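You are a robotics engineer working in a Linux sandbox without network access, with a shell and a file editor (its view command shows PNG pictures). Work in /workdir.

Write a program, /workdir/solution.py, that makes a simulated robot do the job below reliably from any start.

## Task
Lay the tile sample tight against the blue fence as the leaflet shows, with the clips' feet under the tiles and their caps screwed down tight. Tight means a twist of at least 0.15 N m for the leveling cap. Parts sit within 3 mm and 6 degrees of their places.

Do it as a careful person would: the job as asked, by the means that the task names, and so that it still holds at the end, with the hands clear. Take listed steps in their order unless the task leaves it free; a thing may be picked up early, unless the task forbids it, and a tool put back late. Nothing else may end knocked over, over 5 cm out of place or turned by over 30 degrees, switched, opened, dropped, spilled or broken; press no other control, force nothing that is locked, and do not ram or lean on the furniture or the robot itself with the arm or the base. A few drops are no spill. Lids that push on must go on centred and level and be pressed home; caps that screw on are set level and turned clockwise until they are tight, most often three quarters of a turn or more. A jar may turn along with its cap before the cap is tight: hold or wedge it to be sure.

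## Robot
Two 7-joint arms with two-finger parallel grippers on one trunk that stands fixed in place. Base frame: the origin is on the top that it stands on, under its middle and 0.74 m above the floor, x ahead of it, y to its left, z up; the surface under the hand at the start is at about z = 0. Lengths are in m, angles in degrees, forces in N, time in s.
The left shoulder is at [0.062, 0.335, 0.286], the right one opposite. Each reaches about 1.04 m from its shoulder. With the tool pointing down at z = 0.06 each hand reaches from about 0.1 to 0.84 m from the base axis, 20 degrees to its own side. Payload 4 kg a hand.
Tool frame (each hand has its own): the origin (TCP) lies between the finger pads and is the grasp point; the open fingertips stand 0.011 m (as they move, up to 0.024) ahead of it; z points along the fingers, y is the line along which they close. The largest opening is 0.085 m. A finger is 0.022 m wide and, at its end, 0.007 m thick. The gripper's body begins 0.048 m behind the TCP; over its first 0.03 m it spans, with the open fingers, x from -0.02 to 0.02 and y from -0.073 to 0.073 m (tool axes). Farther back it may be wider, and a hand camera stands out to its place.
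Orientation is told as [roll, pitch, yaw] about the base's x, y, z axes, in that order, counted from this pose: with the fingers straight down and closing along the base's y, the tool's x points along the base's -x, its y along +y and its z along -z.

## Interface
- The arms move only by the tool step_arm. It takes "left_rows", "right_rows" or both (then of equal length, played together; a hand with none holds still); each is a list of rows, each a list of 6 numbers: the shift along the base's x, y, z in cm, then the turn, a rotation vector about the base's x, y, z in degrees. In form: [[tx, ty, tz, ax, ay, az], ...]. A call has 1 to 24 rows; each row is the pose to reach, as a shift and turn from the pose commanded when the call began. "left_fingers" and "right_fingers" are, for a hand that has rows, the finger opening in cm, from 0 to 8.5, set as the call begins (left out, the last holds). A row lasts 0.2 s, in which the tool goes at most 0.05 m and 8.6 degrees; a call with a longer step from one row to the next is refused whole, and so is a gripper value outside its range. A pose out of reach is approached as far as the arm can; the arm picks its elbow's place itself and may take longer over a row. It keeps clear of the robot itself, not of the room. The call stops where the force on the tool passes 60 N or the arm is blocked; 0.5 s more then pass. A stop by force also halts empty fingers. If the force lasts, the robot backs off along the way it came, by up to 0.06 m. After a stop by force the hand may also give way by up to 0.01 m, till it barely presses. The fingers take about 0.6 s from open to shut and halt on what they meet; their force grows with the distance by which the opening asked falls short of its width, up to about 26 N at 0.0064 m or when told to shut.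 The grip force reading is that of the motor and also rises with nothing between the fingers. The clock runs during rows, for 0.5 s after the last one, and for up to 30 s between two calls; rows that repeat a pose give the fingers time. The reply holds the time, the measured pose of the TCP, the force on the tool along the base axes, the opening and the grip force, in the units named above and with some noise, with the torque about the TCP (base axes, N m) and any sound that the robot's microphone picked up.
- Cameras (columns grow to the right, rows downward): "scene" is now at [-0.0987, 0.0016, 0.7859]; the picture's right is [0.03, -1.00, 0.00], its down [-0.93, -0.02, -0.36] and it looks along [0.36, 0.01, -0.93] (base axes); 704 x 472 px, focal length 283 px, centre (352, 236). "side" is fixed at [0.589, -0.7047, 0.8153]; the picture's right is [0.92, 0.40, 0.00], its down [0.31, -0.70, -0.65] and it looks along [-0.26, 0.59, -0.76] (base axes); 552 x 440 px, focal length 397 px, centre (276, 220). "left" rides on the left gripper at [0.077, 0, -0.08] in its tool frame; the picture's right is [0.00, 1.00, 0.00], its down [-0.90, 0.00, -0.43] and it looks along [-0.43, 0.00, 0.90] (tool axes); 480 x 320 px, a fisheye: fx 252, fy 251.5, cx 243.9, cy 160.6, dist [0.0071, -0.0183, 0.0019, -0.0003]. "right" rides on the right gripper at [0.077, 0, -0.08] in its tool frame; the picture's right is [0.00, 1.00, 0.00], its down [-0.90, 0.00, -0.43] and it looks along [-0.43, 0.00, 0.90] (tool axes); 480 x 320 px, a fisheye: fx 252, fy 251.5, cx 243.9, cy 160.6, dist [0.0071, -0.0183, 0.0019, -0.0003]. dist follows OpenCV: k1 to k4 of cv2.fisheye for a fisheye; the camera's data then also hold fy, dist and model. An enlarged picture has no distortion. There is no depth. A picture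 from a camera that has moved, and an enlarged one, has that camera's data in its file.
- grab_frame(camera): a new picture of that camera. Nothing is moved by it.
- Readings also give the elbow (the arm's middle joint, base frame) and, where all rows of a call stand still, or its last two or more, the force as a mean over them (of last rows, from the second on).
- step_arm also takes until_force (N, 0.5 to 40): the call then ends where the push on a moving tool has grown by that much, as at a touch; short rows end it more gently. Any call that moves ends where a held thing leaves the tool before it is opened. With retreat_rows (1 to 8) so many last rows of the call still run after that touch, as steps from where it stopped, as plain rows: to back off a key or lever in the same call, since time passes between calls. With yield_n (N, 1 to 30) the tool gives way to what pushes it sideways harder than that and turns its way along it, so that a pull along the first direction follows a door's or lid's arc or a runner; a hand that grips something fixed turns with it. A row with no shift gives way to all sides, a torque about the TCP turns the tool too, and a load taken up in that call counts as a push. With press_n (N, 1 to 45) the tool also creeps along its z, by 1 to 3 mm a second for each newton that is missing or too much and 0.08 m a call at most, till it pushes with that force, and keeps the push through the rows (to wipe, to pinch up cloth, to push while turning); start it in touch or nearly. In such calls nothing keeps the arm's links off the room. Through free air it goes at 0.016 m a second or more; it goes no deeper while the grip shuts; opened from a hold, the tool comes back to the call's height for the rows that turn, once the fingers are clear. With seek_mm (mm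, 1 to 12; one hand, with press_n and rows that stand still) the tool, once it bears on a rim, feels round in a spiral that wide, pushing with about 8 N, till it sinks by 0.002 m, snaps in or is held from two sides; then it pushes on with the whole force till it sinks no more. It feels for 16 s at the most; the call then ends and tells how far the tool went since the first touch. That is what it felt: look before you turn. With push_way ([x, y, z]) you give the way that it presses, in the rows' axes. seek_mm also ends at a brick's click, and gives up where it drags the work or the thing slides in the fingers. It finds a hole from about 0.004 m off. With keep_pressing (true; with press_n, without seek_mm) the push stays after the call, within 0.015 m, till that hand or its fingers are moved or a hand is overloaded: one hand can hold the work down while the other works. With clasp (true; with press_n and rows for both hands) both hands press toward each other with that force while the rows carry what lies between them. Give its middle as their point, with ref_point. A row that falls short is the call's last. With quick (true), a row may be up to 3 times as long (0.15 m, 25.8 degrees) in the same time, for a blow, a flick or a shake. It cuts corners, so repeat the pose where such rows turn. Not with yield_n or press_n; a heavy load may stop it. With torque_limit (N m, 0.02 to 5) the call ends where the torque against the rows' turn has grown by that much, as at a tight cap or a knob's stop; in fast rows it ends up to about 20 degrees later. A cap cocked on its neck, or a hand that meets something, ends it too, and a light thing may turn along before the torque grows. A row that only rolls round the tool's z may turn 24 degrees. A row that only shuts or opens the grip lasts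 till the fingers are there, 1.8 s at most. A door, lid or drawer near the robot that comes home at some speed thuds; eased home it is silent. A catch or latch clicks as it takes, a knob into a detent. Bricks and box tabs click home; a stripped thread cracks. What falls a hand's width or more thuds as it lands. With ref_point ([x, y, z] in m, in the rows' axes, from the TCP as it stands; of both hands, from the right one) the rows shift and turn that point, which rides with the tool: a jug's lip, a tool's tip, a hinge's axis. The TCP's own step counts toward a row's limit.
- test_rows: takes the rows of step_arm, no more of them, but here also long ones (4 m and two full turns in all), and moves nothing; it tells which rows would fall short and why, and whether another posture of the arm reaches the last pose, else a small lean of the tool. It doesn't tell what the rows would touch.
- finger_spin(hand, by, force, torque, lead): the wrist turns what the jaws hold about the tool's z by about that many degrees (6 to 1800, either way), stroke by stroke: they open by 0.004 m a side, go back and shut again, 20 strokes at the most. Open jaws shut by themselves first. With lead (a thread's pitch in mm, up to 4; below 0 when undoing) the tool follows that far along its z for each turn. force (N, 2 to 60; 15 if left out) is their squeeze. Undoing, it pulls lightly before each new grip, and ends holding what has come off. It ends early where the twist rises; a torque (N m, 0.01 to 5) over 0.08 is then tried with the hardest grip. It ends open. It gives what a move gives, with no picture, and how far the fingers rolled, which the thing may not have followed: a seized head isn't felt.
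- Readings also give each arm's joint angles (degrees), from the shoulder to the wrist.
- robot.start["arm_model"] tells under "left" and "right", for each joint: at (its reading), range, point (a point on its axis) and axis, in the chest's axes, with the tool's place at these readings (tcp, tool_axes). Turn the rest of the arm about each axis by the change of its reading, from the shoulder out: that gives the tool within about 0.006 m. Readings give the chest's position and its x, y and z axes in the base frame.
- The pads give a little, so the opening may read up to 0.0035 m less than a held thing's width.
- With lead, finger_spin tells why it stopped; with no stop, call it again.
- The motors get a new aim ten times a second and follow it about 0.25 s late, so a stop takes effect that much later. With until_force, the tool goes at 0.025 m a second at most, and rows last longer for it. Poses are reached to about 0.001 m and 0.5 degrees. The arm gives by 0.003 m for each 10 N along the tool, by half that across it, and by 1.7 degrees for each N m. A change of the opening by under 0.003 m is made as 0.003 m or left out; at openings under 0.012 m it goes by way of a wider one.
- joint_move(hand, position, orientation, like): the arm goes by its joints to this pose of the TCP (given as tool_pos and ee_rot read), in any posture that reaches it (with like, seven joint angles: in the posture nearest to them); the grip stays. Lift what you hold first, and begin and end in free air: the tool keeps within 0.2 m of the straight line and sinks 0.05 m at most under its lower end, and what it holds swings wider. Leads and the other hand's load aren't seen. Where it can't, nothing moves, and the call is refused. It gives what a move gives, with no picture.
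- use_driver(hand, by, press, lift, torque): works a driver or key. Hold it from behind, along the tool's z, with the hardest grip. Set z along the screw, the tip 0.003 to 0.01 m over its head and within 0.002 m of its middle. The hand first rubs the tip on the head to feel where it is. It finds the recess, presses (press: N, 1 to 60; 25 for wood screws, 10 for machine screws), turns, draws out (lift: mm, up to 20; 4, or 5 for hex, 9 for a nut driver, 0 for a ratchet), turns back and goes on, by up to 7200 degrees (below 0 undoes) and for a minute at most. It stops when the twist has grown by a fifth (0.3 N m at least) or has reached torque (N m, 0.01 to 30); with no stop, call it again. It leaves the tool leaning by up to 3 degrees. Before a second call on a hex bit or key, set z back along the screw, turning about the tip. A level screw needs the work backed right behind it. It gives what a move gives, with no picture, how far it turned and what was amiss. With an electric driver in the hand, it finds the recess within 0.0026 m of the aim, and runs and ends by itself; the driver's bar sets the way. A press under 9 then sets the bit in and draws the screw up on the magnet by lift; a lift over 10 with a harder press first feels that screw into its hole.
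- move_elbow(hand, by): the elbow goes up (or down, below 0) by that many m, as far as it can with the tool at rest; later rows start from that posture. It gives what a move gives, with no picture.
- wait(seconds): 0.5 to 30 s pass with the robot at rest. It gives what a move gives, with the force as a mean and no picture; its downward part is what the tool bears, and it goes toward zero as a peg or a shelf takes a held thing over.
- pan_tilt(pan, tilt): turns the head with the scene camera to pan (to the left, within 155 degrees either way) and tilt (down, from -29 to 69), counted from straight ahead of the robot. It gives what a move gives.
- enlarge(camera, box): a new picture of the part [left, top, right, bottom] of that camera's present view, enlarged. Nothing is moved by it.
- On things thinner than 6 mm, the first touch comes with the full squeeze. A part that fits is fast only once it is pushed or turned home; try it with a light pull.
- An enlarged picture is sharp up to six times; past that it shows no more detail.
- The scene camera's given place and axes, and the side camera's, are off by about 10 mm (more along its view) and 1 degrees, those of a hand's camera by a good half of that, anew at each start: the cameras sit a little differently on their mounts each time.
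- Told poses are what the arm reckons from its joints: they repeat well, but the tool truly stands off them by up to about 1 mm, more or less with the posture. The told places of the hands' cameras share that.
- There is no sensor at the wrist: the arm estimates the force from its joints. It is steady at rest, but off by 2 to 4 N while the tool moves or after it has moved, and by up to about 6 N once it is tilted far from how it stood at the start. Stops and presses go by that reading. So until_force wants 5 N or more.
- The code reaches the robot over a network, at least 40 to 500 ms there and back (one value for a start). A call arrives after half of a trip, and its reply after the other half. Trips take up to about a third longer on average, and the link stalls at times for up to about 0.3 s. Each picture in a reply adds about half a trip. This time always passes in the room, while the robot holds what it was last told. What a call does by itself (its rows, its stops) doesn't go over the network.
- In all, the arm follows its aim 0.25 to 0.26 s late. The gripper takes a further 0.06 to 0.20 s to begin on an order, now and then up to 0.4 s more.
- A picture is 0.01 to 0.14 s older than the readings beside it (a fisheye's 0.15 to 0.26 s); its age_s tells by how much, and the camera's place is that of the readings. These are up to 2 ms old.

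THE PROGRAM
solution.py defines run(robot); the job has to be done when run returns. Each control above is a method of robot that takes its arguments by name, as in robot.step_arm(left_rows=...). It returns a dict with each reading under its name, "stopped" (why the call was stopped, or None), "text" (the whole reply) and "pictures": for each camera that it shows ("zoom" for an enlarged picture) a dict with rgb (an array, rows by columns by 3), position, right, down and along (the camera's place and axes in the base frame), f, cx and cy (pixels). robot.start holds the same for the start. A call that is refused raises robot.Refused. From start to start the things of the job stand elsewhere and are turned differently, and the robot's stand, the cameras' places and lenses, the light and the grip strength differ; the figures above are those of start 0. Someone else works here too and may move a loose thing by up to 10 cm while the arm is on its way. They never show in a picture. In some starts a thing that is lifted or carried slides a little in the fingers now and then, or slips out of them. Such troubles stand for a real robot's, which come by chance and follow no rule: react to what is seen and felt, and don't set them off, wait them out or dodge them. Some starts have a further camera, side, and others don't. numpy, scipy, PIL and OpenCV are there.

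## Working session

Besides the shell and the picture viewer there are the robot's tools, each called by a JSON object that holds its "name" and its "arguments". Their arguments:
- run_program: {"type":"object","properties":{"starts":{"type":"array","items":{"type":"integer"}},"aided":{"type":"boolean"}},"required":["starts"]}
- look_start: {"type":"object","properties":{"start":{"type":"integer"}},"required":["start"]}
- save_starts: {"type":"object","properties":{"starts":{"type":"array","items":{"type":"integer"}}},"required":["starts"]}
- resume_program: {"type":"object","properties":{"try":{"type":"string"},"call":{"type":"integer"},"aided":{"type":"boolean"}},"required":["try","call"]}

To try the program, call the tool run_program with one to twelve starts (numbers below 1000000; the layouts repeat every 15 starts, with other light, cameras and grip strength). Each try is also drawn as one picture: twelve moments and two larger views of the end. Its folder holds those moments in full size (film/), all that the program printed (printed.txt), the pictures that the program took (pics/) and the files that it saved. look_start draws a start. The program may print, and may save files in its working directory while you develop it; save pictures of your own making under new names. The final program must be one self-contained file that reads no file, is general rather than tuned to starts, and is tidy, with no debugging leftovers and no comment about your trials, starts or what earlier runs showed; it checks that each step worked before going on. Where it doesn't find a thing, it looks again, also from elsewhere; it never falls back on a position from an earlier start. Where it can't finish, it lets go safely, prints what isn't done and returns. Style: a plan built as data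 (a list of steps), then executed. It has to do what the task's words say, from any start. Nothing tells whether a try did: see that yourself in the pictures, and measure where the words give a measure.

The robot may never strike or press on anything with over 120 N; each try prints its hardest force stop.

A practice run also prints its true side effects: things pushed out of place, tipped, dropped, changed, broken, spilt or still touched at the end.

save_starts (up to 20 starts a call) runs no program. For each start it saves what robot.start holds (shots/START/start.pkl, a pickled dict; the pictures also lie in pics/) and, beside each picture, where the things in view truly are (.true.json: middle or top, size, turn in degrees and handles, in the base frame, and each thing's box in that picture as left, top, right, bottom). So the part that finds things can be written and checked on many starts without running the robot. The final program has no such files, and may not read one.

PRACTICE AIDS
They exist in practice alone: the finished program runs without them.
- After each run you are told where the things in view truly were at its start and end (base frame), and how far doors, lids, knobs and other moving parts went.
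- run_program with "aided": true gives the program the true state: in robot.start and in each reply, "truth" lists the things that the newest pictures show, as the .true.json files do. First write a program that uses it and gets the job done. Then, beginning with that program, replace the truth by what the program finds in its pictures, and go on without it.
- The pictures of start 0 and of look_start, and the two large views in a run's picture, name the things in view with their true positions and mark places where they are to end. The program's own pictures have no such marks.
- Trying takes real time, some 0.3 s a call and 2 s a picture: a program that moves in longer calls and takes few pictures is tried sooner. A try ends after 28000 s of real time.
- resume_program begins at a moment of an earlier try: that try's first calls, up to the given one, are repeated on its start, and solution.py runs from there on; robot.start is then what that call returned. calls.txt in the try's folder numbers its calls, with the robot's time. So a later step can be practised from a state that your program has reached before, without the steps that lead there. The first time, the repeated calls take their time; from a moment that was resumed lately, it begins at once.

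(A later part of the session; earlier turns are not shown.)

```bash
cd /workdir; cat src/30_room.py src/40_arm.py
```

```text
# ------------------------------------------------------------------------- reach and obstacles

SIDES = {"left": 1, "right": -1}
UPPER_ARM, FOREARM, HAND = 0.4208, 0.3143, 0.3095
ARM_RADIUS = 0.047
WIDE_OPEN = 0.070
CRUISE = 0.072          # a hand and its load travel no lower than this
HOVER = CRUISE + 0.012  # from here a hand looks at a part before taking it
ABOVE_ALL = 0.31        # nothing on or near the table is as tall


def shoulder(side):
    return np.array([0.06, 0.33 * SIDES[side], 0.286])


def parking_pose(side):
    x, y, _ = shoulder(side) + apply(turn(z=40 * SIDES[side]), [0.44, 0, 0])
    return flat(x, y, 0.34, -50 * SIDES[side]) @ DOWN


class Posture:
    """How an arm reaches each of several tool poses, with its elbow straight up."""

    def __init__(self, side, poses):
        poses = np.reshape(poses, (-1, 4, 4))
        self.wrists = poses[:, :3, 3] - HAND * poses[:, :3, 2]
        x, y, z = (self.wrists - shoulder(side)).T
        span = np.sqrt(x * x + y * y + z * z)

        def corner(a, b, opposite):
            return np.arccos(np.clip((a * a + b * b - opposite ** 2) / (2 * a * b), -1, 1))

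        swing = np.arctan2(y, x)
        pitch = np.arctan2(np.hypot(x, y), z) - corner(UPPER_ARM, span, FOREARM)
        bend = np.pi - corner(UPPER_ARM, FOREARM, span)
        upper = Rotation.from_euler("ZY", np.c_[swing, pitch])
        self.elbows = shoulder(side) + upper.apply([0, 0, UPPER_ARM])
        forearm = Rotation.from_euler("ZY", np.c_[swing, pitch + bend]).as_matrix()
        w = forearm.transpose(0, 2, 1) @ poses[:, :3, :3] * [-1, -1, 1]
        twist, nod = np.arctan2(w[:, 1, 2], w[:, 0, 2]), np.arccos(np.clip(w[:, 2, 2], -1, 1))
        roll = np.arctan2(w[:, 2, 1], -w[:, 2, 0])
        s = SIDES[side]
        self.joints = np.degrees(np.c_[-s * swing, pitch, 0 * pitch, bend, s * twist, nod, s * roll])
        swing, _, _, bend, twist, nod, roll = abs(self.joints).T
        self.possible = ((swing < 165) & (bend > 14) & (bend < 143.5) & (twist < 125)
                         & (nod > 5) & (nod < 110) & (roll < 168))
        near_limits = [(bend - 133) / 10, (38 - bend) / 15, (roll - 135) / 20, (20 - nod) / 15,
                       (twist - 80) / 40]
        self.strain = np.where(self.possible, (np.maximum(near_limits, 0) ** 2).sum(0), np.inf)

    def is_smooth(self):
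        """Whether the arm can go through the poses one after the other."""
        return self.possible.all() and abs(np.diff(self.joints[:, 6])).max(initial=0) < 60


def line(a, b, step=0.02):
    return np.linspace(a, b, int(np.linalg.norm(np.subtract(b, a)) / step) + 2)


def robot_bodies(side):
    """What of the robot itself is in this arm's way, as (points, distance to keep) pairs."""
    other = "left" if side == "right" else "right"
    parked = Posture(other, parking_pose(other))
    joints = [shoulder(other), parked.elbows[0], parked.wrists[0]]
    columns = [line(shoulder(s) * [1, 1, 0], shoulder(s) + [0, 0, 0.02], 0.015) for s in SIDES]
    return [(post(0.052, 0.0, 0.06, 0.012), 0.010),
            (filled((-0.115, 0.08), (-0.03, 0.03), (0.095, 0.115), 0.015), 0.012),
            (line([0, 0, 0.06], [0, 0, 0.10]), 0.045),
            (line([0, 0, 0.11], [-0.16, 0, 0.74]), 0.034),
            (np.vstack(columns), 0.060),
            (np.vstack([line(a, b) for a, b in zip(joints, joints[1:])]), 0.08),
            (line(parked.wrists[0], parking_pose(other)[:3, 3] + [0, 0, 0.06]), 0.12)]


def leaflet_cloud():
    up = spread(0, 1, 0.065)
    faces = [np.c_[foot + (-LEAFLET_LEAN - foot) * up, 0 * up, LEAFLET_HEIGHT * up]
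             for foot in (0.0, -0.07, -0.13, -LEAFLET_DEPTH)]
    return np.vstack([np.vstack(faces) + [0, y, 0] for y in spread(-0.21, 0.21, 0.02)])


def within(polygon, points):
    """How far each point lies inside a convex polygon; negative outside."""
    sides = np.roll(polygon, -1, 0) - polygon
    inward = sides[:, ::-1] * [-1, 1] / np.maximum(np.linalg.norm(sides, axis=1, keepdims=True), 1e-9)
    return ((np.asarray(points)[..., None, :2] - polygon) * inward).sum(-1).min(-1)


def box_distance(points, boxes):
    outside = np.maximum(np.maximum(boxes[:, 0] - points[:, None], points[:, None] - boxes[:, 1]), 0)
    return np.sqrt((outside ** 2).sum(-1).min(1))


@dataclass
class Load:
    """A part in a hand."""
    kind: Kind
    grip: np.ndarray        # the tool's pose in the part's frame
    width: float


def extremes(gap, load=None):
    """The corners of the hand and of what it holds, in the tool frame."""
    points = [corners(b) for b in hand_boxes(gap)]
    if load:
        points.append(apply(inv(load.grip), corners(load.kind.bounds)))
    return np.vstack(points)


def raised(pose, height, gap, load=None, way=UP):
    """The pose, shifted along `way` till the hand's lowest point is at this height."""
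    return shift(*way / way[2] * (height - apply(pose, extremes(gap, load))[:, 2].min())) @ pose


class Obstacles:
    """All that one arm has to keep clear of."""

    def __init__(self, side, board, leaflet, table, clouds):
        self.side, self.board, self.table = side, board, table
        tall = robot_bodies(side) + [(apply(leaflet, leaflet_cloud()), 0.018)]
        fences = np.vstack([filled(*f, (FENCE_TOP, FENCE_TOP), 0.007) for f in FENCES])
        clouds = [apply(board, fences), *clouds]
        groups = tall + [(cloud, 0.0025) for cloud in clouds]
        self.from_above = cKDTree(np.vstack(clouds)[:, :2])
        self.points = np.vstack([points for points, _ in groups])
        self.margins = np.concatenate([np.full(len(points), margin) for points, margin in groups])
        self.tree = cKDTree(self.points)
        self.tall = np.arange(len(self.points)) < sum(len(points) for points, _ in tall)
        own_column = np.linalg.norm(self.points[:, :2] - shoulder(side)[:2], axis=1) < 0.001
        self.tall &= ~own_column

    def over_ground(self, points):
        """Whether the points are above the bed and the table, and high up where the table ends."""
        x, y, _ = apply(inv(self.board), points).T
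        over_bed = (abs(x - np.mean(BED[0])) < np.ptp(BED[0]) / 2 + 0.005) \
            & (abs(y - np.mean(BED[1])) < np.ptp(BED[1]) / 2 + 0.005)
        ground = np.where(within(self.table, points) < -0.09, 0.28, RIB_TOP * over_bed)
        return (points[:, 2] > ground + 0.0005).all()

    def room(self, poses, gap, load=None, wanted=0.0):
        """The least spare distance of the arm to any obstacle; the search ends below `wanted`."""
        boxes, outermost = hand_boxes(gap), extremes(gap)
        posture = Posture(self.side, poses)
        least = 0.05
        for pose, wrist, elbow in zip(np.reshape(poses, (-1, 4, 4)), posture.wrists, posture.elbows):
            if not self.over_ground(np.vstack([apply(pose, outermost), wrist - [0, 0, ARM_RADIUS]])):
                return -1.0
            near = self.tree.query_ball_point(apply(pose, [0, 0, -0.06]), 0.24)
            local = apply(inv(pose), self.points[near])
            spare = [box_distance(local, boxes) - self.margins[near]]
            if load:
                spare.append(box_distance(apply(load.grip, local), load.kind.bounds[None]) - self.margins[near])
            for a, b in ((apply(pose, [0, 0, -0.19]), wrist), (wrist, elbow)):
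                offsets = self.points[self.tall] - a
                along = np.clip(offsets @ (b - a) / ((b - a) @ (b - a)), 0, 1)
                distance = np.linalg.norm(offsets - along[:, None] * (b - a), axis=1)
                spare.append(distance - self.margins[self.tall] - ARM_RADIUS)
            least = min(least, np.concatenate(spare).min())
            if least < wanted:
                break
        return least

    def hazard(self, path, load):
        """A measure of the harm that the load could do or take if it fell on this path."""
        clouds = np.array([apply(pose @ inv(load.grip), load.kind.cloud) for pose in path])
        over_things = self.from_above.query(clouds[..., :2])[0].min(1) < 0.02
        to_edge = within(self.table, clouds.mean(1))
        return (1 + 3 * over_things + 10 * ramp(-to_edge, -0.12, -0.04) + 60 * (clouds[..., 2].min(1) - CRUISE)).sum()

    def can_descend(self, pose, gap, way=UP):
        """Whether the hand can come down to this pose, and leave it, along `way`."""
        path = [pose] + straight(pose, raised(pose, HOVER, gap, way=way), 0.012)
        return Posture(self.side, path).possible.all() and self.room(path, gap) >= 0


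# ---------------------------------------------------------------------------------------- paths

def straight(start, goal, step=0.04, angle=7.5, least=1):
    """Evenly spaced poses after `start`, up to `goal`."""
    way, about = goal[:3, 3] - start[:3, 3], turn_vector(goal @ inv(start))
    n = int(max(least, np.ceil(np.linalg.norm(way) / step), np.ceil(np.linalg.norm(about) / angle)))
    return [placed(turn(*about * i / n) @ start, start[:3, 3] + way * i / n) for i in range(1, n + 1)]


def polar(side, pose):
    """A tool pose as seen from the shoulder: the wrist's bearing and distance, the tool's height,
    its lean (two numbers) and its roll."""
    x, y, _ = apply(pose, [0, 0, -HAND]) - shoulder(side)
    bearing = np.degrees(np.arctan2(y, x))
    local = turn(z=-bearing) @ pose @ DOWN
    tip = tipping(local)
    return np.array([bearing, np.hypot(x, y), pose[2, 3], tip[0], tip[1], heading(turn(*-tip) @ local)])


def sweep(side, start, goal, turns, bulge, height, outermost):
    """A path round the shoulder that keeps the hand's outermost points above `height`."""
    a, b = polar(side, start), polar(side, goal)
    b[5] = a[5] + wrap(b[5] - a[5]) + 360 * turns
    share = np.linspace(0, 1, 240)
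    bearing, radius, z, tip_x, tip_y, roll = (a + share[:, None] * (b - a)).T
    radius = np.maximum(radius + bulge * np.sin(np.pi * share), min(a[1], b[1], 0.255))
    swing = Rotation.from_rotvec(np.outer(bearing, [0, 0, 1]), degrees=True)
    rotations = (swing * Rotation.from_rotvec(np.c_[tip_x, tip_y, 0 * z], degrees=True)
                 * Rotation.from_rotvec(np.outer(roll, [0, 0, 1]), degrees=True))
    poses = np.tile(np.eye(4), (len(z), 1, 1))
    poses[:, :3, :3] = rotations.as_matrix() @ DOWN[:3, :3]
    z = np.maximum(z, height - (poses[:, 2, :3] @ outermost.T).min(1))
    stretch = max(0.70, *(np.linalg.norm(apply(pose, [0, 0, -HAND]) - shoulder(side)) for pose in (start, goal)))
    radius = np.minimum(radius, np.sqrt(stretch ** 2 - (z - HAND * poses[:, 2, 2] - shoulder(side)[2]) ** 2))
    poses[:, :3, 3] = shoulder(side) + swing.apply(np.outer(radius, [1, 0, 0])) + HAND * poses[:, :3, 2]
    poses[:, 2, 3] = z
    effort = np.maximum(np.linalg.norm(np.diff(poses[:, :3, 3], axis=0), axis=1) / 0.04,
                        np.degrees((rotations[1:] * rotations[:-1].inv()).magnitude()) / 7.0)
    done = np.r_[0, np.cumsum(effort + 1e-9)]
    rows = np.searchsorted(done, np.linspace(0, done[-1], int(done[-1]) + 2)[1:-1])
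    return [poses[0], *poses[rows], poses[-1]]


def legs(start, goal):
    """A straight stretch of a path with a pause at either end, so that no corner is cut."""
    return [start, *straight(start, goal), goal] if np.linalg.norm((goal - start)[:3, 3]) > 0.002 else []


def routes(obstacles, start, goal, gap, load):
    """Yields free paths from one pose to another, the plainest first: up, across and down."""
    side, outermost = obstacles.side, extremes(gap, load)

    def aloft(pose):
        return max(pose, raised(pose, CRUISE, gap, load), key=lambda p: p[2, 3])

    def is_safe(path):
        """A load is carried low and over the table."""
        points = np.array(path)[:, :3, 3]
        return not load or (within(obstacles.table, points).min() > inset and points[:, 2].max() < 0.21)

    def link(a, b, turns, bulge=0.0, height=CRUISE):
        across = sweep(side, a, b, turns, bulge, height, outermost)
        path = legs(a, across[0]) + across[1:] + legs(across[-1], b)
        free = (Posture(side, path[min(2, len(path) - 1):]).is_smooth() and is_safe(path)
                and obstacles.room(path, gap, load, wanted) >= wanted)
        return path if free else None

    def any_link(a, b):
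        return link(a, b, 0) or link(a, b, 1) or link(a, b, -1)

    first, last = aloft(start), aloft(goal)
    up, down = legs(start, first), legs(last, goal)
    wanted = min(0.010, obstacles.room([first, last], gap, load, -1.0) - 0.002)
    inset = min(0.07, *within(obstacles.table, [first[:3, 3], last[:3, 3]])) - 0.015
    detours = sorted(itertools.product((0, 1, -1), (0, -0.07, 0.07, -0.15, 0.15), (CRUISE, 0.14, 0.21)),
                     key=lambda d: 0.02 * abs(d[0]) + 0.6 * abs(d[1]) + d[2])
    paths = filter(None, (link(first, last, *detour) for detour in detours))
    for path in sorted(paths, key=lambda p: obstacles.hazard(p, load)) if load else paths:
        yield up + path + down

    # In a tight spot, grow trees of free paths out from both ends till they meet.
    random = np.random.default_rng(0)
    heads, tails = [(first, up)], [(last, down)]
    for i in range(400):
        tree = (heads, tails)[i % 2]
        pose, known = tree[random.integers(len(tree))]
        stop = aloft(placed(turn(z=random.normal(0, 35)) @ pose, pose[:3, 3] + random.normal(0, 0.07, 3)))
        if Posture(side, stop).strain[0] > 2 or obstacles.room([stop], gap, load) < wanted:
            continue
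        path = any_link(pose, stop) if tree is heads else any_link(stop, pose)
        if path:
            tree.append((stop, known + path + [stop] if tree is heads else [stop] + path + known))
            pairs = [(tree[-1], tail) for tail in tails] if tree is heads else [(head, tree[-1]) for head in heads]
            for (a, before), (b, after) in sorted(pairs, key=lambda pair: apart(pair[0][0], pair[1][0]))[:3]:
                path = any_link(a, b)
                if path:
                    yield before + path + after


# ----------------------------------------------------------------------------------------- arms

class Setback(Exception):
    """Something went otherwise than planned; the step can be tried again."""


class Askew(Setback):
    """The part has slid in the hand."""


class Arm:
    """One arm with its hand and camera."""

    def __init__(self, robot, side):
        self.robot, self.side = robot, side
        self.note(robot.start)
        self.aim = self.pose                    # the pose last commanded
        self.lens = robot.start["pictures"][side]
        self.camera = inv(self.pose) @ View.told_pose(self.lens)
        self.mount = np.eye(4)                  # the camera's error of mounting
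        self.table_colour = USUAL_TABLE_COLOUR
        self.board = None                       # the board's pose as this arm reckons it
        self.load = None
        self.dropped = None                     # a part that slipped out, about where it did
        self.parked = False
        self.way_out = UP                       # how the hand leaves the spot where it is

    def note(self, reply):
        pose = shift(*reply[self.side + "_tool_pos"])
        pose[:3, :3] = Rotation.from_euler("xyz", reply[self.side + "_ee_rot"], degrees=True).as_matrix()
        self.pose = pose @ DOWN
        self.time = reply["time_s"]
        self.gap = reply[self.side + "_finger_gap"]
        self.twist = reply[self.side + "_torque"][2]
        self.joints = np.array(reply[self.side + "_joint angles"])
        self.elbow = np.array(reply[self.side + "_elbow"])

    def held(self):
        return Part(self.load.kind, self.pose @ inv(self.load.grip))

    def rows(self, poses, base):
        rows, last = [], np.zeros(3)
        for pose in poses:
            about = turn_vector(pose @ inv(base))
            other_way = about * (1 - 360 / max(np.linalg.norm(about), 1e-9))
            last = min(about, other_way, key=lambda v: np.linalg.norm(v - last))
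            rows.append(np.r_[100 * (pose - base)[:3, 3], last].round(4).tolist())
        return {self.side + "_rows": rows}

    def play(self, poses, base, gap=None, **options):
        """Goes through the poses, taking `base` for the present one. True if a limit in the options ends it."""
        if gap is not None:
            options[self.side + "_fingers"] = round(100 * gap, 2)
        self.parked = False
        for first in range(0, len(poses), 24):
            reply = self.robot.step_arm(**self.rows(poses[first:first + 24], base), **options)
            self.note(reply)
            base = self.aim = poses[first:first + 24][-1]
            stopped = reply["stopped"] or ""
            if stopped or "press_n" in options:
                self.aim = self.pose
            if self.load and ("left the tool" in stopped or self.gap < 0.7 * self.load.width):
                self.dropped, self.load = self.held(), None
                raise Setback(f"the {self.dropped.kind.name} slipped out of the fingers")
            if "asked" in stopped:
                return True
            if stopped:
                raise Setback(f"the {self.side} arm {stopped}")
        return False

    def follow(self, path, gap=None):
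        """Moves through free air and comes to rest."""
        # The joints stick a little, so only half of a small gap between aim and pose is to be trusted.
        near = np.linalg.norm((self.aim - self.pose)[:3, 3]) < 0.0015
        halfway = straight(self.pose, self.aim, angle=180, least=2)[0]
        self.play(path + path[-1:], halfway if near else self.pose, gap)
        miss = inv(path[-1]) @ self.pose
        if np.linalg.norm(miss[:3, 3]) > 0.004 or np.linalg.norm(turn_vector(miss)) > 2.5:
            self.aim = self.pose
            raise Setback(f"the {self.side} arm fell short of its pose")

    def glide(self, goal, gap=None, step=0.03):
        self.follow(straight(self.pose, goal, step), gap)

    def settle(self, goal):
        """Moves to a pose close by, and once more if it misses it by much."""
        self.glide(goal, step=0.015)
        if apart(self.pose, goal) > 0.0008:
            self.glide(goal)

    def bear(self, way, step=0.002, **options):
        """Shifts the tool from its commanded pose, as it must while it touches something."""
        return self.play(straight(self.aim, shift(*way) @ self.aim, step), self.aim, **options)

    def lower(self, depth, force=6.0):
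        """Sinks by `depth`, against its way out, or till it meets something. Returns how far it stopped short."""
        bottom, way = self.pose[2, 3] - depth, self.way_out / self.way_out[2]
        for _ in range(4):
            before = self.pose[2, 3]
            if not self.bear(way * (bottom - before), 0.004, until_force=force):
                break
            if before - self.pose[2, 3] < 0.0015 or self.pose[2, 3] - bottom < 0.0025:
                break
            self.bear(way * 0.0008)       # the force reading wanders, so a touch has to repeat
        return self.pose[2, 3] - bottom

    def fingers(self, gap):
        self.play([self.aim], self.aim, gap)

    def wait_till(self, time):
        while time - self.time > 0.6:
            self.note(self.robot.wait(seconds=min(30.0, time - self.time)))

    def release(self, gap):
        self.load = None
        self.fingers(gap)

    def rise(self, height=CRUISE):
        goal = raised(self.pose, height, self.gap, self.load, self.way_out)
        if goal[2, 3] > self.pose[2, 3] + 0.001:
            self.glide(goal, step=0.02)
        self.way_out = UP

    def can_follow(self, path):
        picked = np.unique(np.linspace(0, len(path) - 1, 24).round().astype(int))
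        reply = self.robot.test_rows(**self.rows([path[i] for i in picked], self.pose))
        return "every row is in reach" in reply["text"]

    def mend_posture(self):
        """Brings the elbow back up if it has wandered aside."""
        if Posture(self.side, self.pose).elbows[0, 2] - self.elbow[2] > 0.02:
            self.note(self.robot.move_elbow(hand=self.side, by=0.2))
            self.aim = self.pose

    def is_twisted(self):
        """Whether the joints hold the tool in another way than the paths are planned for."""
        return abs(self.joints[2]) > 95 or abs(self.joints[4]) > 150 or self.joints[5] < -15 or self.joints[1] < -8

    def withdraw(self, goal):
        """Goes to a pose high above everything, and gets the joints as the paths are planned for."""
        self.rise(ABOVE_ALL)
        paths = [sweep(self.side, self.pose, goal, turns, 0, ABOVE_ALL, extremes(self.gap)) for turns in (0, 1, -1)]
        for path in [] if self.is_twisted() else paths:
            posture = Posture(self.side, path[min(4, len(path) - 1):])
            if posture.is_smooth() and abs(posture.joints[0, 6] - self.joints[6]) < 100 and self.can_follow(path):
                return self.follow(path)
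        self.rise(ABOVE_ALL + 0.09)
        high = shift(z=0.08) @ goal
        angles = Rotation.from_matrix((high @ DOWN)[:3, :3]).as_euler("xyz", degrees=True)
        self.note(self.robot.joint_move(hand=self.side, position=high[:3, 3].tolist(), orientation=angles.tolist(),
                                        like=Posture(self.side, high).joints[0].tolist()))
        self.aim = self.pose
        self.glide(goal)

    def picture(self, around=None, half=None):
        """A picture of the hand's camera: plain, or enlarged to `half` pixels round a point."""
        def as_view(picture):
            return View(picture, self.pose, self.pose @ self.camera, self.time).correct(self.mount)

        if half is None:
            reply = self.robot.grab_frame(camera=self.side)
        else:
            reply = self.robot.enlarge(camera=self.side, box=as_view(self.lens).frame(around, half))
        self.time = reply.get("time_s", self.time)
        view = as_view(reply["pictures"][self.side if half is None else "zoom"])
        view.set_table_colour(self.table_colour)
        return view.hide([apply(self.pose, corners(b)) for b in hand_boxes(self.gap)[:BOXES_IN_SIGHT]])

    def close_view(self, part):
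        """A picture that shows a part near the fingers as large as it can."""
        if part.kind is GREEN:
            return self.picture()
        return self.picture(part.middle, 240 if part.kind is CREAM else 105)
```

```bash
cd /workdir; cat src/50_bench.py
```

```text
# ---------------------------------------------------------------------------- the robot's bench

# A point of the board to look at, the tool's height and the angle of the last joint.
CALIBRATION_VIEWS = [*(((0.05, 0.08, 0), 0.22, roll) for roll in (-110, 0, 110)),
                     ((-0.01, 0.245, 0), 0.095, 110), ((0.014, 0.008, 0), 0.095, 110),
                     ((0.014, 0.008, 0), 0.095, -50), ((0.1775, -0.01, 0), 0.095, -110)]


def on_board(board, points, margin=0.0):
    """Whether any of the points is over the bed."""
    low, high = np.transpose(BED)
    points = apply(inv(board), points)[..., :2]
    return ((points > low - margin) & (points < high + margin)).all(-1).any()


def offsets(place, pose):
    """How far each corner of a part in this pose is out from its place, along x and along y."""
    ends = corners(place.kind.bounds) * place.kind.is_tile
    return (apply(aligned(pose, 180), ends) - apply(place.pose, ends))[:, :2]


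def as_laid(place, pose):
    """The pose set level, if a part in it only needs pushing or screwing to be at this place; else None."""
    kind, middle = place.kind, apply(pose, place.kind.middle)
    z = middle[2] - kind.middle[2]
    level = flat(*middle[:2], z if kind is CAP else place.z, wrap(heading(pose), kind.period))
    low, high = offsets(place, level).min(0), offsets(place, level).max(0)
    if kind is CAP:
        fits = np.hypot(*high) < 0.004 and z < THREAD_START + 0.004
    elif kind is CLIP:
        fits = -0.003 < high[0] < 0.035 and abs(high[1]) < 0.003 and abs(z - place.z) < 0.002
    else:
        fits = low.min() > -0.0025 and high[0] < 0.07 and high[1] < 0.15 and abs(z - place.z) < 0.0022
    return level if fits and abs(heading(level)) < (12 if kind is CLIP else 25) and pose[2, 2] > 0.99 else None


class Bench:
    """What the robot knows of its table, and how it looks at it and gets about over it."""

    def __init__(self, robot):
        self.robot = robot
        self.arms = [Arm(robot, side) for side in SIDES]
        self.board = None
        self.leaflet = self.table = None        # in the board's frame
        self.loose = []                         # the parts that are yet to be laid
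        self.laid = {}                          # place -> its part's pose in the board's frame
        self.missing = []                       # parts to look for, in the poses last known

    def parts(self, board):
        return self.loose + [Part(place.kind, board @ pose) for place, pose in self.laid.items()]

    def count(self, kind):
        return sum(part.kind is kind for part in self.parts(self.board))

    def next_place(self, kind):
        return min((place for place in PLACES if place.kind is kind), key=lambda place: place in self.laid)

    def lose(self, thing, complaint):
        """Gives up what is known of a loose part, or of the part at a place. Returns the setback to raise."""
        if thing in self.laid:
            thing = Part(thing.kind, self.board @ self.laid.pop(thing))
        self.loose = [part for part in self.loose if part is not thing]
        self.missing.append(thing)
        return Setback(f"the {thing.kind.name} {complaint}")

    # Getting about

    def outline_of_table(self):
        return apply(self.board, self.table)[:, :2]

    def obstacles(self, arm, without=()):
        board = self.board if arm.board is None else arm.board
        clouds = [part.cloud for part in self.loose if part not in without]
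        clouds += [apply(board @ pose, place.kind.cloud) for place, pose in self.laid.items() if place not in without]
        return Obstacles(arm.side, board, board @ self.leaflet, self.outline_of_table(), clouds)

    def effort(self, arm, poses):
        """A measure of how far and how awkward each pose is for this arm."""
        poses = np.reshape(poses, (-1, 4, 4))
        posture = Posture(arm.side, poses)
        swap = any(not other.parked for other in self.arms if other is not arm)
        across = np.maximum(0, -SIDES[arm.side] * poses[:, 1, 3] - 0.08)
        return (posture.strain + np.linalg.norm(poses[:, :3, 3] - arm.pose[:3, 3], axis=1)
                + abs(posture.joints[:, 6] - arm.joints[6]) / 400 + 0.5 * swap + 5 * across)

    def by_ease(self, options):
        """Sorts (drawback, arm, pose, ...) options, drops those out of reach, and leaves off the drawback."""
        costs = np.array([option[0] for option in options], float)
        for arm in self.arms:
            own = [i for i, option in enumerate(options) if option[1] is arm]
            if own:
                costs[own] += self.effort(arm, [options[i][2] for i in own])
        return [options[i][1:] for i in np.argsort(costs)[:np.isfinite(costs).sum()]]

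    def route(self, arm, goal, gap):
        """A free path that the arm can follow, or None."""
        arm.mend_posture()
        paths = routes(self.obstacles(arm), arm.pose, goal, gap, arm.load)
        return next(filter(arm.can_follow, itertools.islice(paths, 6)), None)

    def travel(self, arm, goal, gap=None):
        """Takes a hand to a pose through free air, with the other one out of the way."""
        for other in self.arms:
            if other is not arm:
                self.park(other)
        if gap is not None and abs(gap - arm.gap) > 0.003:
            arm.rise()
        path = self.route(arm, goal, max(arm.gap, gap or 0))
        if path is None and not arm.parked and not arm.load:
            self.park(arm)
            path = self.route(arm, goal, max(arm.gap, gap or 0))
        if path is None:
            raise Setback(f"the {arm.side} hand has no free way")
        arm.follow(path, gap)

    def park(self, arm):
        """Takes a hand out of the way of the other one and of the head's view."""
        if not arm.parked:
            goal = parking_pose(arm.side)
            path = self.route(arm, goal, arm.gap) if self.leaflet is not None else None
            if path:
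                arm.follow(path)
            else:
                arm.withdraw(goal)
            if arm.is_twisted():
                arm.withdraw(goal)
            arm.mend_posture()
            arm.parked = True

    # Looking

    def view_point(self, point, height, arms=None, yaws=range(0, 360, 20), roll=None, unlike=()):
        """Brings a hand's camera to where it has a good view of the point. Returns the arm."""
        options = []
        for arm in arms or self.arms:
            stands = list(itertools.product(yaws, (0.2, 0.45, -0.1), (0, 0.4, -0.4, 0.8, -0.8), (1, 1.5)))
            poses = [flat(*point[:2], height * up, yaw) @ shift(back * height, aside * height) @ DOWN
                     for yaw, back, aside, up in stands]
            _, back, aside, up = np.transpose(stands)
            drawbacks = 2 * abs(back - 0.2) + 2 * abs(aside) + up
            if roll is not None:
                drawbacks += abs(Posture(arm.side, poses).joints[:, 6] - roll) / 60
            for view in unlike:
                distances = np.linalg.norm((poses @ arm.camera)[:, :2, 3] - view.origin[:2], axis=1)
                drawbacks += 4 * ramp(-distances, -0.16, 0.0)
            options += [(drawback, arm, pose) for drawback, pose in zip(drawbacks, poses)]
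        obstacles = functools.cache(self.obstacles)
        for arm, pose in self.by_ease(options):
            if obstacles(arm).room([pose], WIDE_OPEN) > 0.012:
                self.travel(arm, pose, WIDE_OPEN)
                return arm
        raise Setback("no hand can look there")

    def overview(self, pan=0):
        """A picture of the whole table from the head, set right by the board's screws."""
        for arm in self.arms:
            self.park(arm)
        self.robot.pan_tilt(pan=pan, tilt=68)
        view = View(self.robot.grab_frame(camera="scene")["pictures"]["scene"], np.eye(4))
        known = any(arm.board is not None for arm in self.arms)
        board = self.board if known else find_board(view)
        if board is None:
            raise Setback("the blue fence is not in sight")
        middle = apply(board, BOARD_MIDDLE)
        frame = view.frame(middle, 0.24 * view.focal[0] / np.linalg.norm(middle - view.origin))
        close = View(self.robot.enlarge(camera="scene", box=frame)["pictures"]["zoom"], np.eye(4))
        close.set_table_colour(view.set_table_colour(table_colour([view], board)))
        screws = find_screws(close, board)
        if len(screws) < 3:
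            raise Setback("the screws of the fence are not in sight")
        mount, self.board, _ = solve_mount([(close, screws)], board, view.origin, known)
        view.correct(mount)
        hull = find_table(view, self.board)
        self.table = apply(inv(self.board), np.c_[hull, np.zeros(len(hull))])
        self.leaflet = inv(self.board) @ find_leaflet(view, self.board)
        return view

    def calibrate(self, arm):
        """Learns how a hand's camera truly sits, and where the board is, from views of the screws."""
        board, views = self.board, []
        for spot, height, roll in CALIBRATION_VIEWS:
            self.view_point(apply(board, spot), height, [arm], roll=roll)
            views.append(arm.picture())
            if height > 0.15:
                arm.table_colour = table_colour(views, board)
            for view in views:
                view.set_table_colour(arm.table_colour)
            sightings = [(view, find_screws(view, board)) for view in views]
            if sum(len(found) for _, found in sightings) >= 6:
                arm.mount, board, miss = solve_mount(sightings, self.board, arm.camera[:3, 3])
        if sum(bool(found) for _, found in sightings) < len(views) - 2 or miss > 0.001:
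            raise Setback(f"the {arm.side} camera doesn't show the fence's screws well")
        self.board = arm.board = board

    def note_parts(self, view, middle, half):
        """Brings the list of standing parts up to date with a picture. Returns those that it shows."""
        view.hide([apply(self.board @ self.leaflet, LEAFLET_HULL)], grow=3)
        standing = [part for part in self.loose if part.stands]
        view = view.without(part for part in self.loose if not part.stands)
        seen = []
        for found in find_parts(view, middle, half, standing):
            if on_board(self.board, found.cloud, -0.008) or within(self.outline_of_table(), found.middle) < 0:
                continue
            same = [part for part in standing if part.kind is found.kind and part not in seen
                    and apart(part.pose, found.pose) < 0.9 * min(part.kind.size[:2])]
            part = min(same, key=lambda p: apart(p.pose, found.pose), default=found)
            part.pose = aligned(found.pose, part.kind.period, heading(part.pose))
            seen.append(part)
        self.loose = seen + [part for part in self.loose if part not in seen and not is_gone(view, part)]
        return seen

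    def look(self, arm, part):
        """Looks at the parts round a standing one. Returns those that show."""
        view = arm.picture(part.middle, 240) if part.kind is CREAM else arm.picture()
        return self.note_parts(view, part.middle, 0.2)

    def strange_spots(self, view, kind):
        """Where a picture shows a kind's colour that none of the known parts accounts for, the largest first."""
        view = view.without(part for part in self.parts(self.board) if part.kind is kind)
        spots = sorted(colour_spots(view, kind, 0.020), key=lambda spot: -spot[1])
        return [point for point, area in spots if 0.15 < area / np.prod(kind.size[:2]) < 4
                and within(self.outline_of_table(), point) > 0]

    def study(self, arm, kind, point):
        """A picture of a spot, without the things that could be taken for a part of this kind there."""
        view = arm.picture() if kind.is_tile else arm.picture(point, 105)
        view.hide([apply(self.board @ self.leaflet, LEAFLET_HULL)])
        return view.without(part for part in self.parts(arm.board) if part.kind is kind or not part.kind.is_tile)

    def note_drifting(self, arm, view, kind, point):
        """Notes a clip or cap that lies on its side in this picture and is still on the move. True if there is one."""
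        first = find_lying(view, kind, point)
        before = Part(kind, first.pose)
        if first.agreement < 0.55 or colour_share(view, before) < 0.8 or on_board(self.board, before.cloud, -0.004):
            return False
        arm.wait_till(view.time + 3.0)
        later = self.study(arm, kind, point)
        after = Part(kind, fit([later], kind, first.pose, doubt=0.010).pose)
        way = after.middle - before.middle
        if np.linalg.norm(way) > 0.0012:
            self.loose.append(Part(kind, after.pose, way / (later.time - view.time), later.time))
        return np.linalg.norm(way) > 0.0012

    def examine(self, kind, point):
        """Looks at a spot from three sides, and notes the part that lies there, however it does."""
        arms, views = self.arms, []
        for _ in range(3):
            arms = [self.view_point(point, 0.14 if kind.is_tile else 0.11, arms, unlike=views)]
            views.append(self.study(arms[0], kind, point))
            if len(views) == 1 and not kind.is_tile and self.note_drifting(arms[0], views[0], kind, point):
                return
        result = locate(views, kind, point)
        if result.agreement < 0.55 or result.in_sight < 0.25:
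            return
        free = [place for place in PLACES if place not in self.laid]
        for place in (p for p in free if p.kind is kind and (p is free[0] or kind is CAP)):
            pose = as_laid(place, inv(arms[0].board) @ result.pose)
            if pose is not None:
                self.laid[place] = pose
                return
        part = Part(kind, result.pose)
        if part.pose[2, 2] > 0.99 and part.middle[2] < kind.middle[2] + 0.0025:
            part.pose = fit(views, kind, flat(*part.middle[:2], 0, heading(part.pose)), doubt=0.003).pose
        self.loose.append(part)

    def take_stock(self, point):
        """Finds out anew how the parts round a point lie."""
        def in_plain_sight(part):
            return (np.linalg.norm(part.middle - point) < 0.12
                    and view.read(view.clear, view.project(part.cloud)).mean() > 0.8)

        view = self.view_point(point, 0.19).picture()
        known = list(self.loose)
        seen = self.note_parts(view, point, 0.25)
        self.loose = [part for part in self.loose if part in known and (part in seen or not in_plain_sight(part))]
        for kind in KINDS:
            for spot in self.strange_spots(view, kind):
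                if (np.linalg.norm(spot - point) < 0.22 and (self.count(kind) < NEEDED[kind] or not kind.is_tile)
                        and any(np.linalg.norm(spot - s) < 0.01 for s in self.strange_spots(view, kind))):
                    self.examine(kind, spot)

    def search(self, kind, wanted):
        """Looks till so many parts of a kind are known: from the head, then with the hands where the
        head sees that colour and where it sees least."""
        middle, patch = apply(self.board, BOARD_MIDDLE), filled((-0.07, 0.07), (-0.07, 0.07), (0, 0), 0.02)
        grid = [spot for spot in middle * [1, 1, 0] + filled((-0.6, 0.6), (-0.6, 0.6), (0, 0), 0.15)
                if within(self.outline_of_table(), spot) > 0.02 and apply(inv(self.board @ self.leaflet), spot)[0] > 0]
        for blind_spots in (3, len(grid), 0):
            view = self.overview()
            self.note_parts(view, middle, 0.7)
            grid.sort(key=lambda spot: view.read(view.likeness("table"), view.project(spot + patch)).mean())
            for spot in self.strange_spots(view, kind)[:4] + grid[:blind_spots]:
                if self.count(kind) < wanted:
                    with contextlib.suppress(Setback):
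                        self.take_stock(spot)
            if self.count(kind) >= wanted:
                return
        raise Trouble(f"no {kind.name} is to be found where a hand can take it")

    def find_missing(self):
        while self.missing:
            part = self.missing[-1]
            with contextlib.suppress(Setback):
                self.take_stock(part.middle * [1, 1, 0])
            if self.count(part.kind) < NEEDED[part.kind]:
                self.search(part.kind, NEEDED[part.kind])
            self.missing.pop()

    def hide_laid(self, view, arm, kinds):
        """Leaves the laid clips' stems or the laid caps out of a picture's measurements."""
        view.hide([apply(arm.board @ pose, np.vstack(place.kind.pieces[-1 - (place.kind is CAP):])[::3])
                   for place, pose in self.laid.items() if place.kind in kinds], grow=4)

    def measure(self, place, view, arm, model=None, freedoms=ON_A_LEVEL):
        """Updates a laid part's pose from a picture. False if it doesn't show there."""
        model = model or place.kind
        result = fit([view], model, arm.board @ self.laid[place], freedoms, doubt=0.005)
        if result.good:
            self.laid[place] = inv(arm.board) @ result.pose
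        return result.good
```

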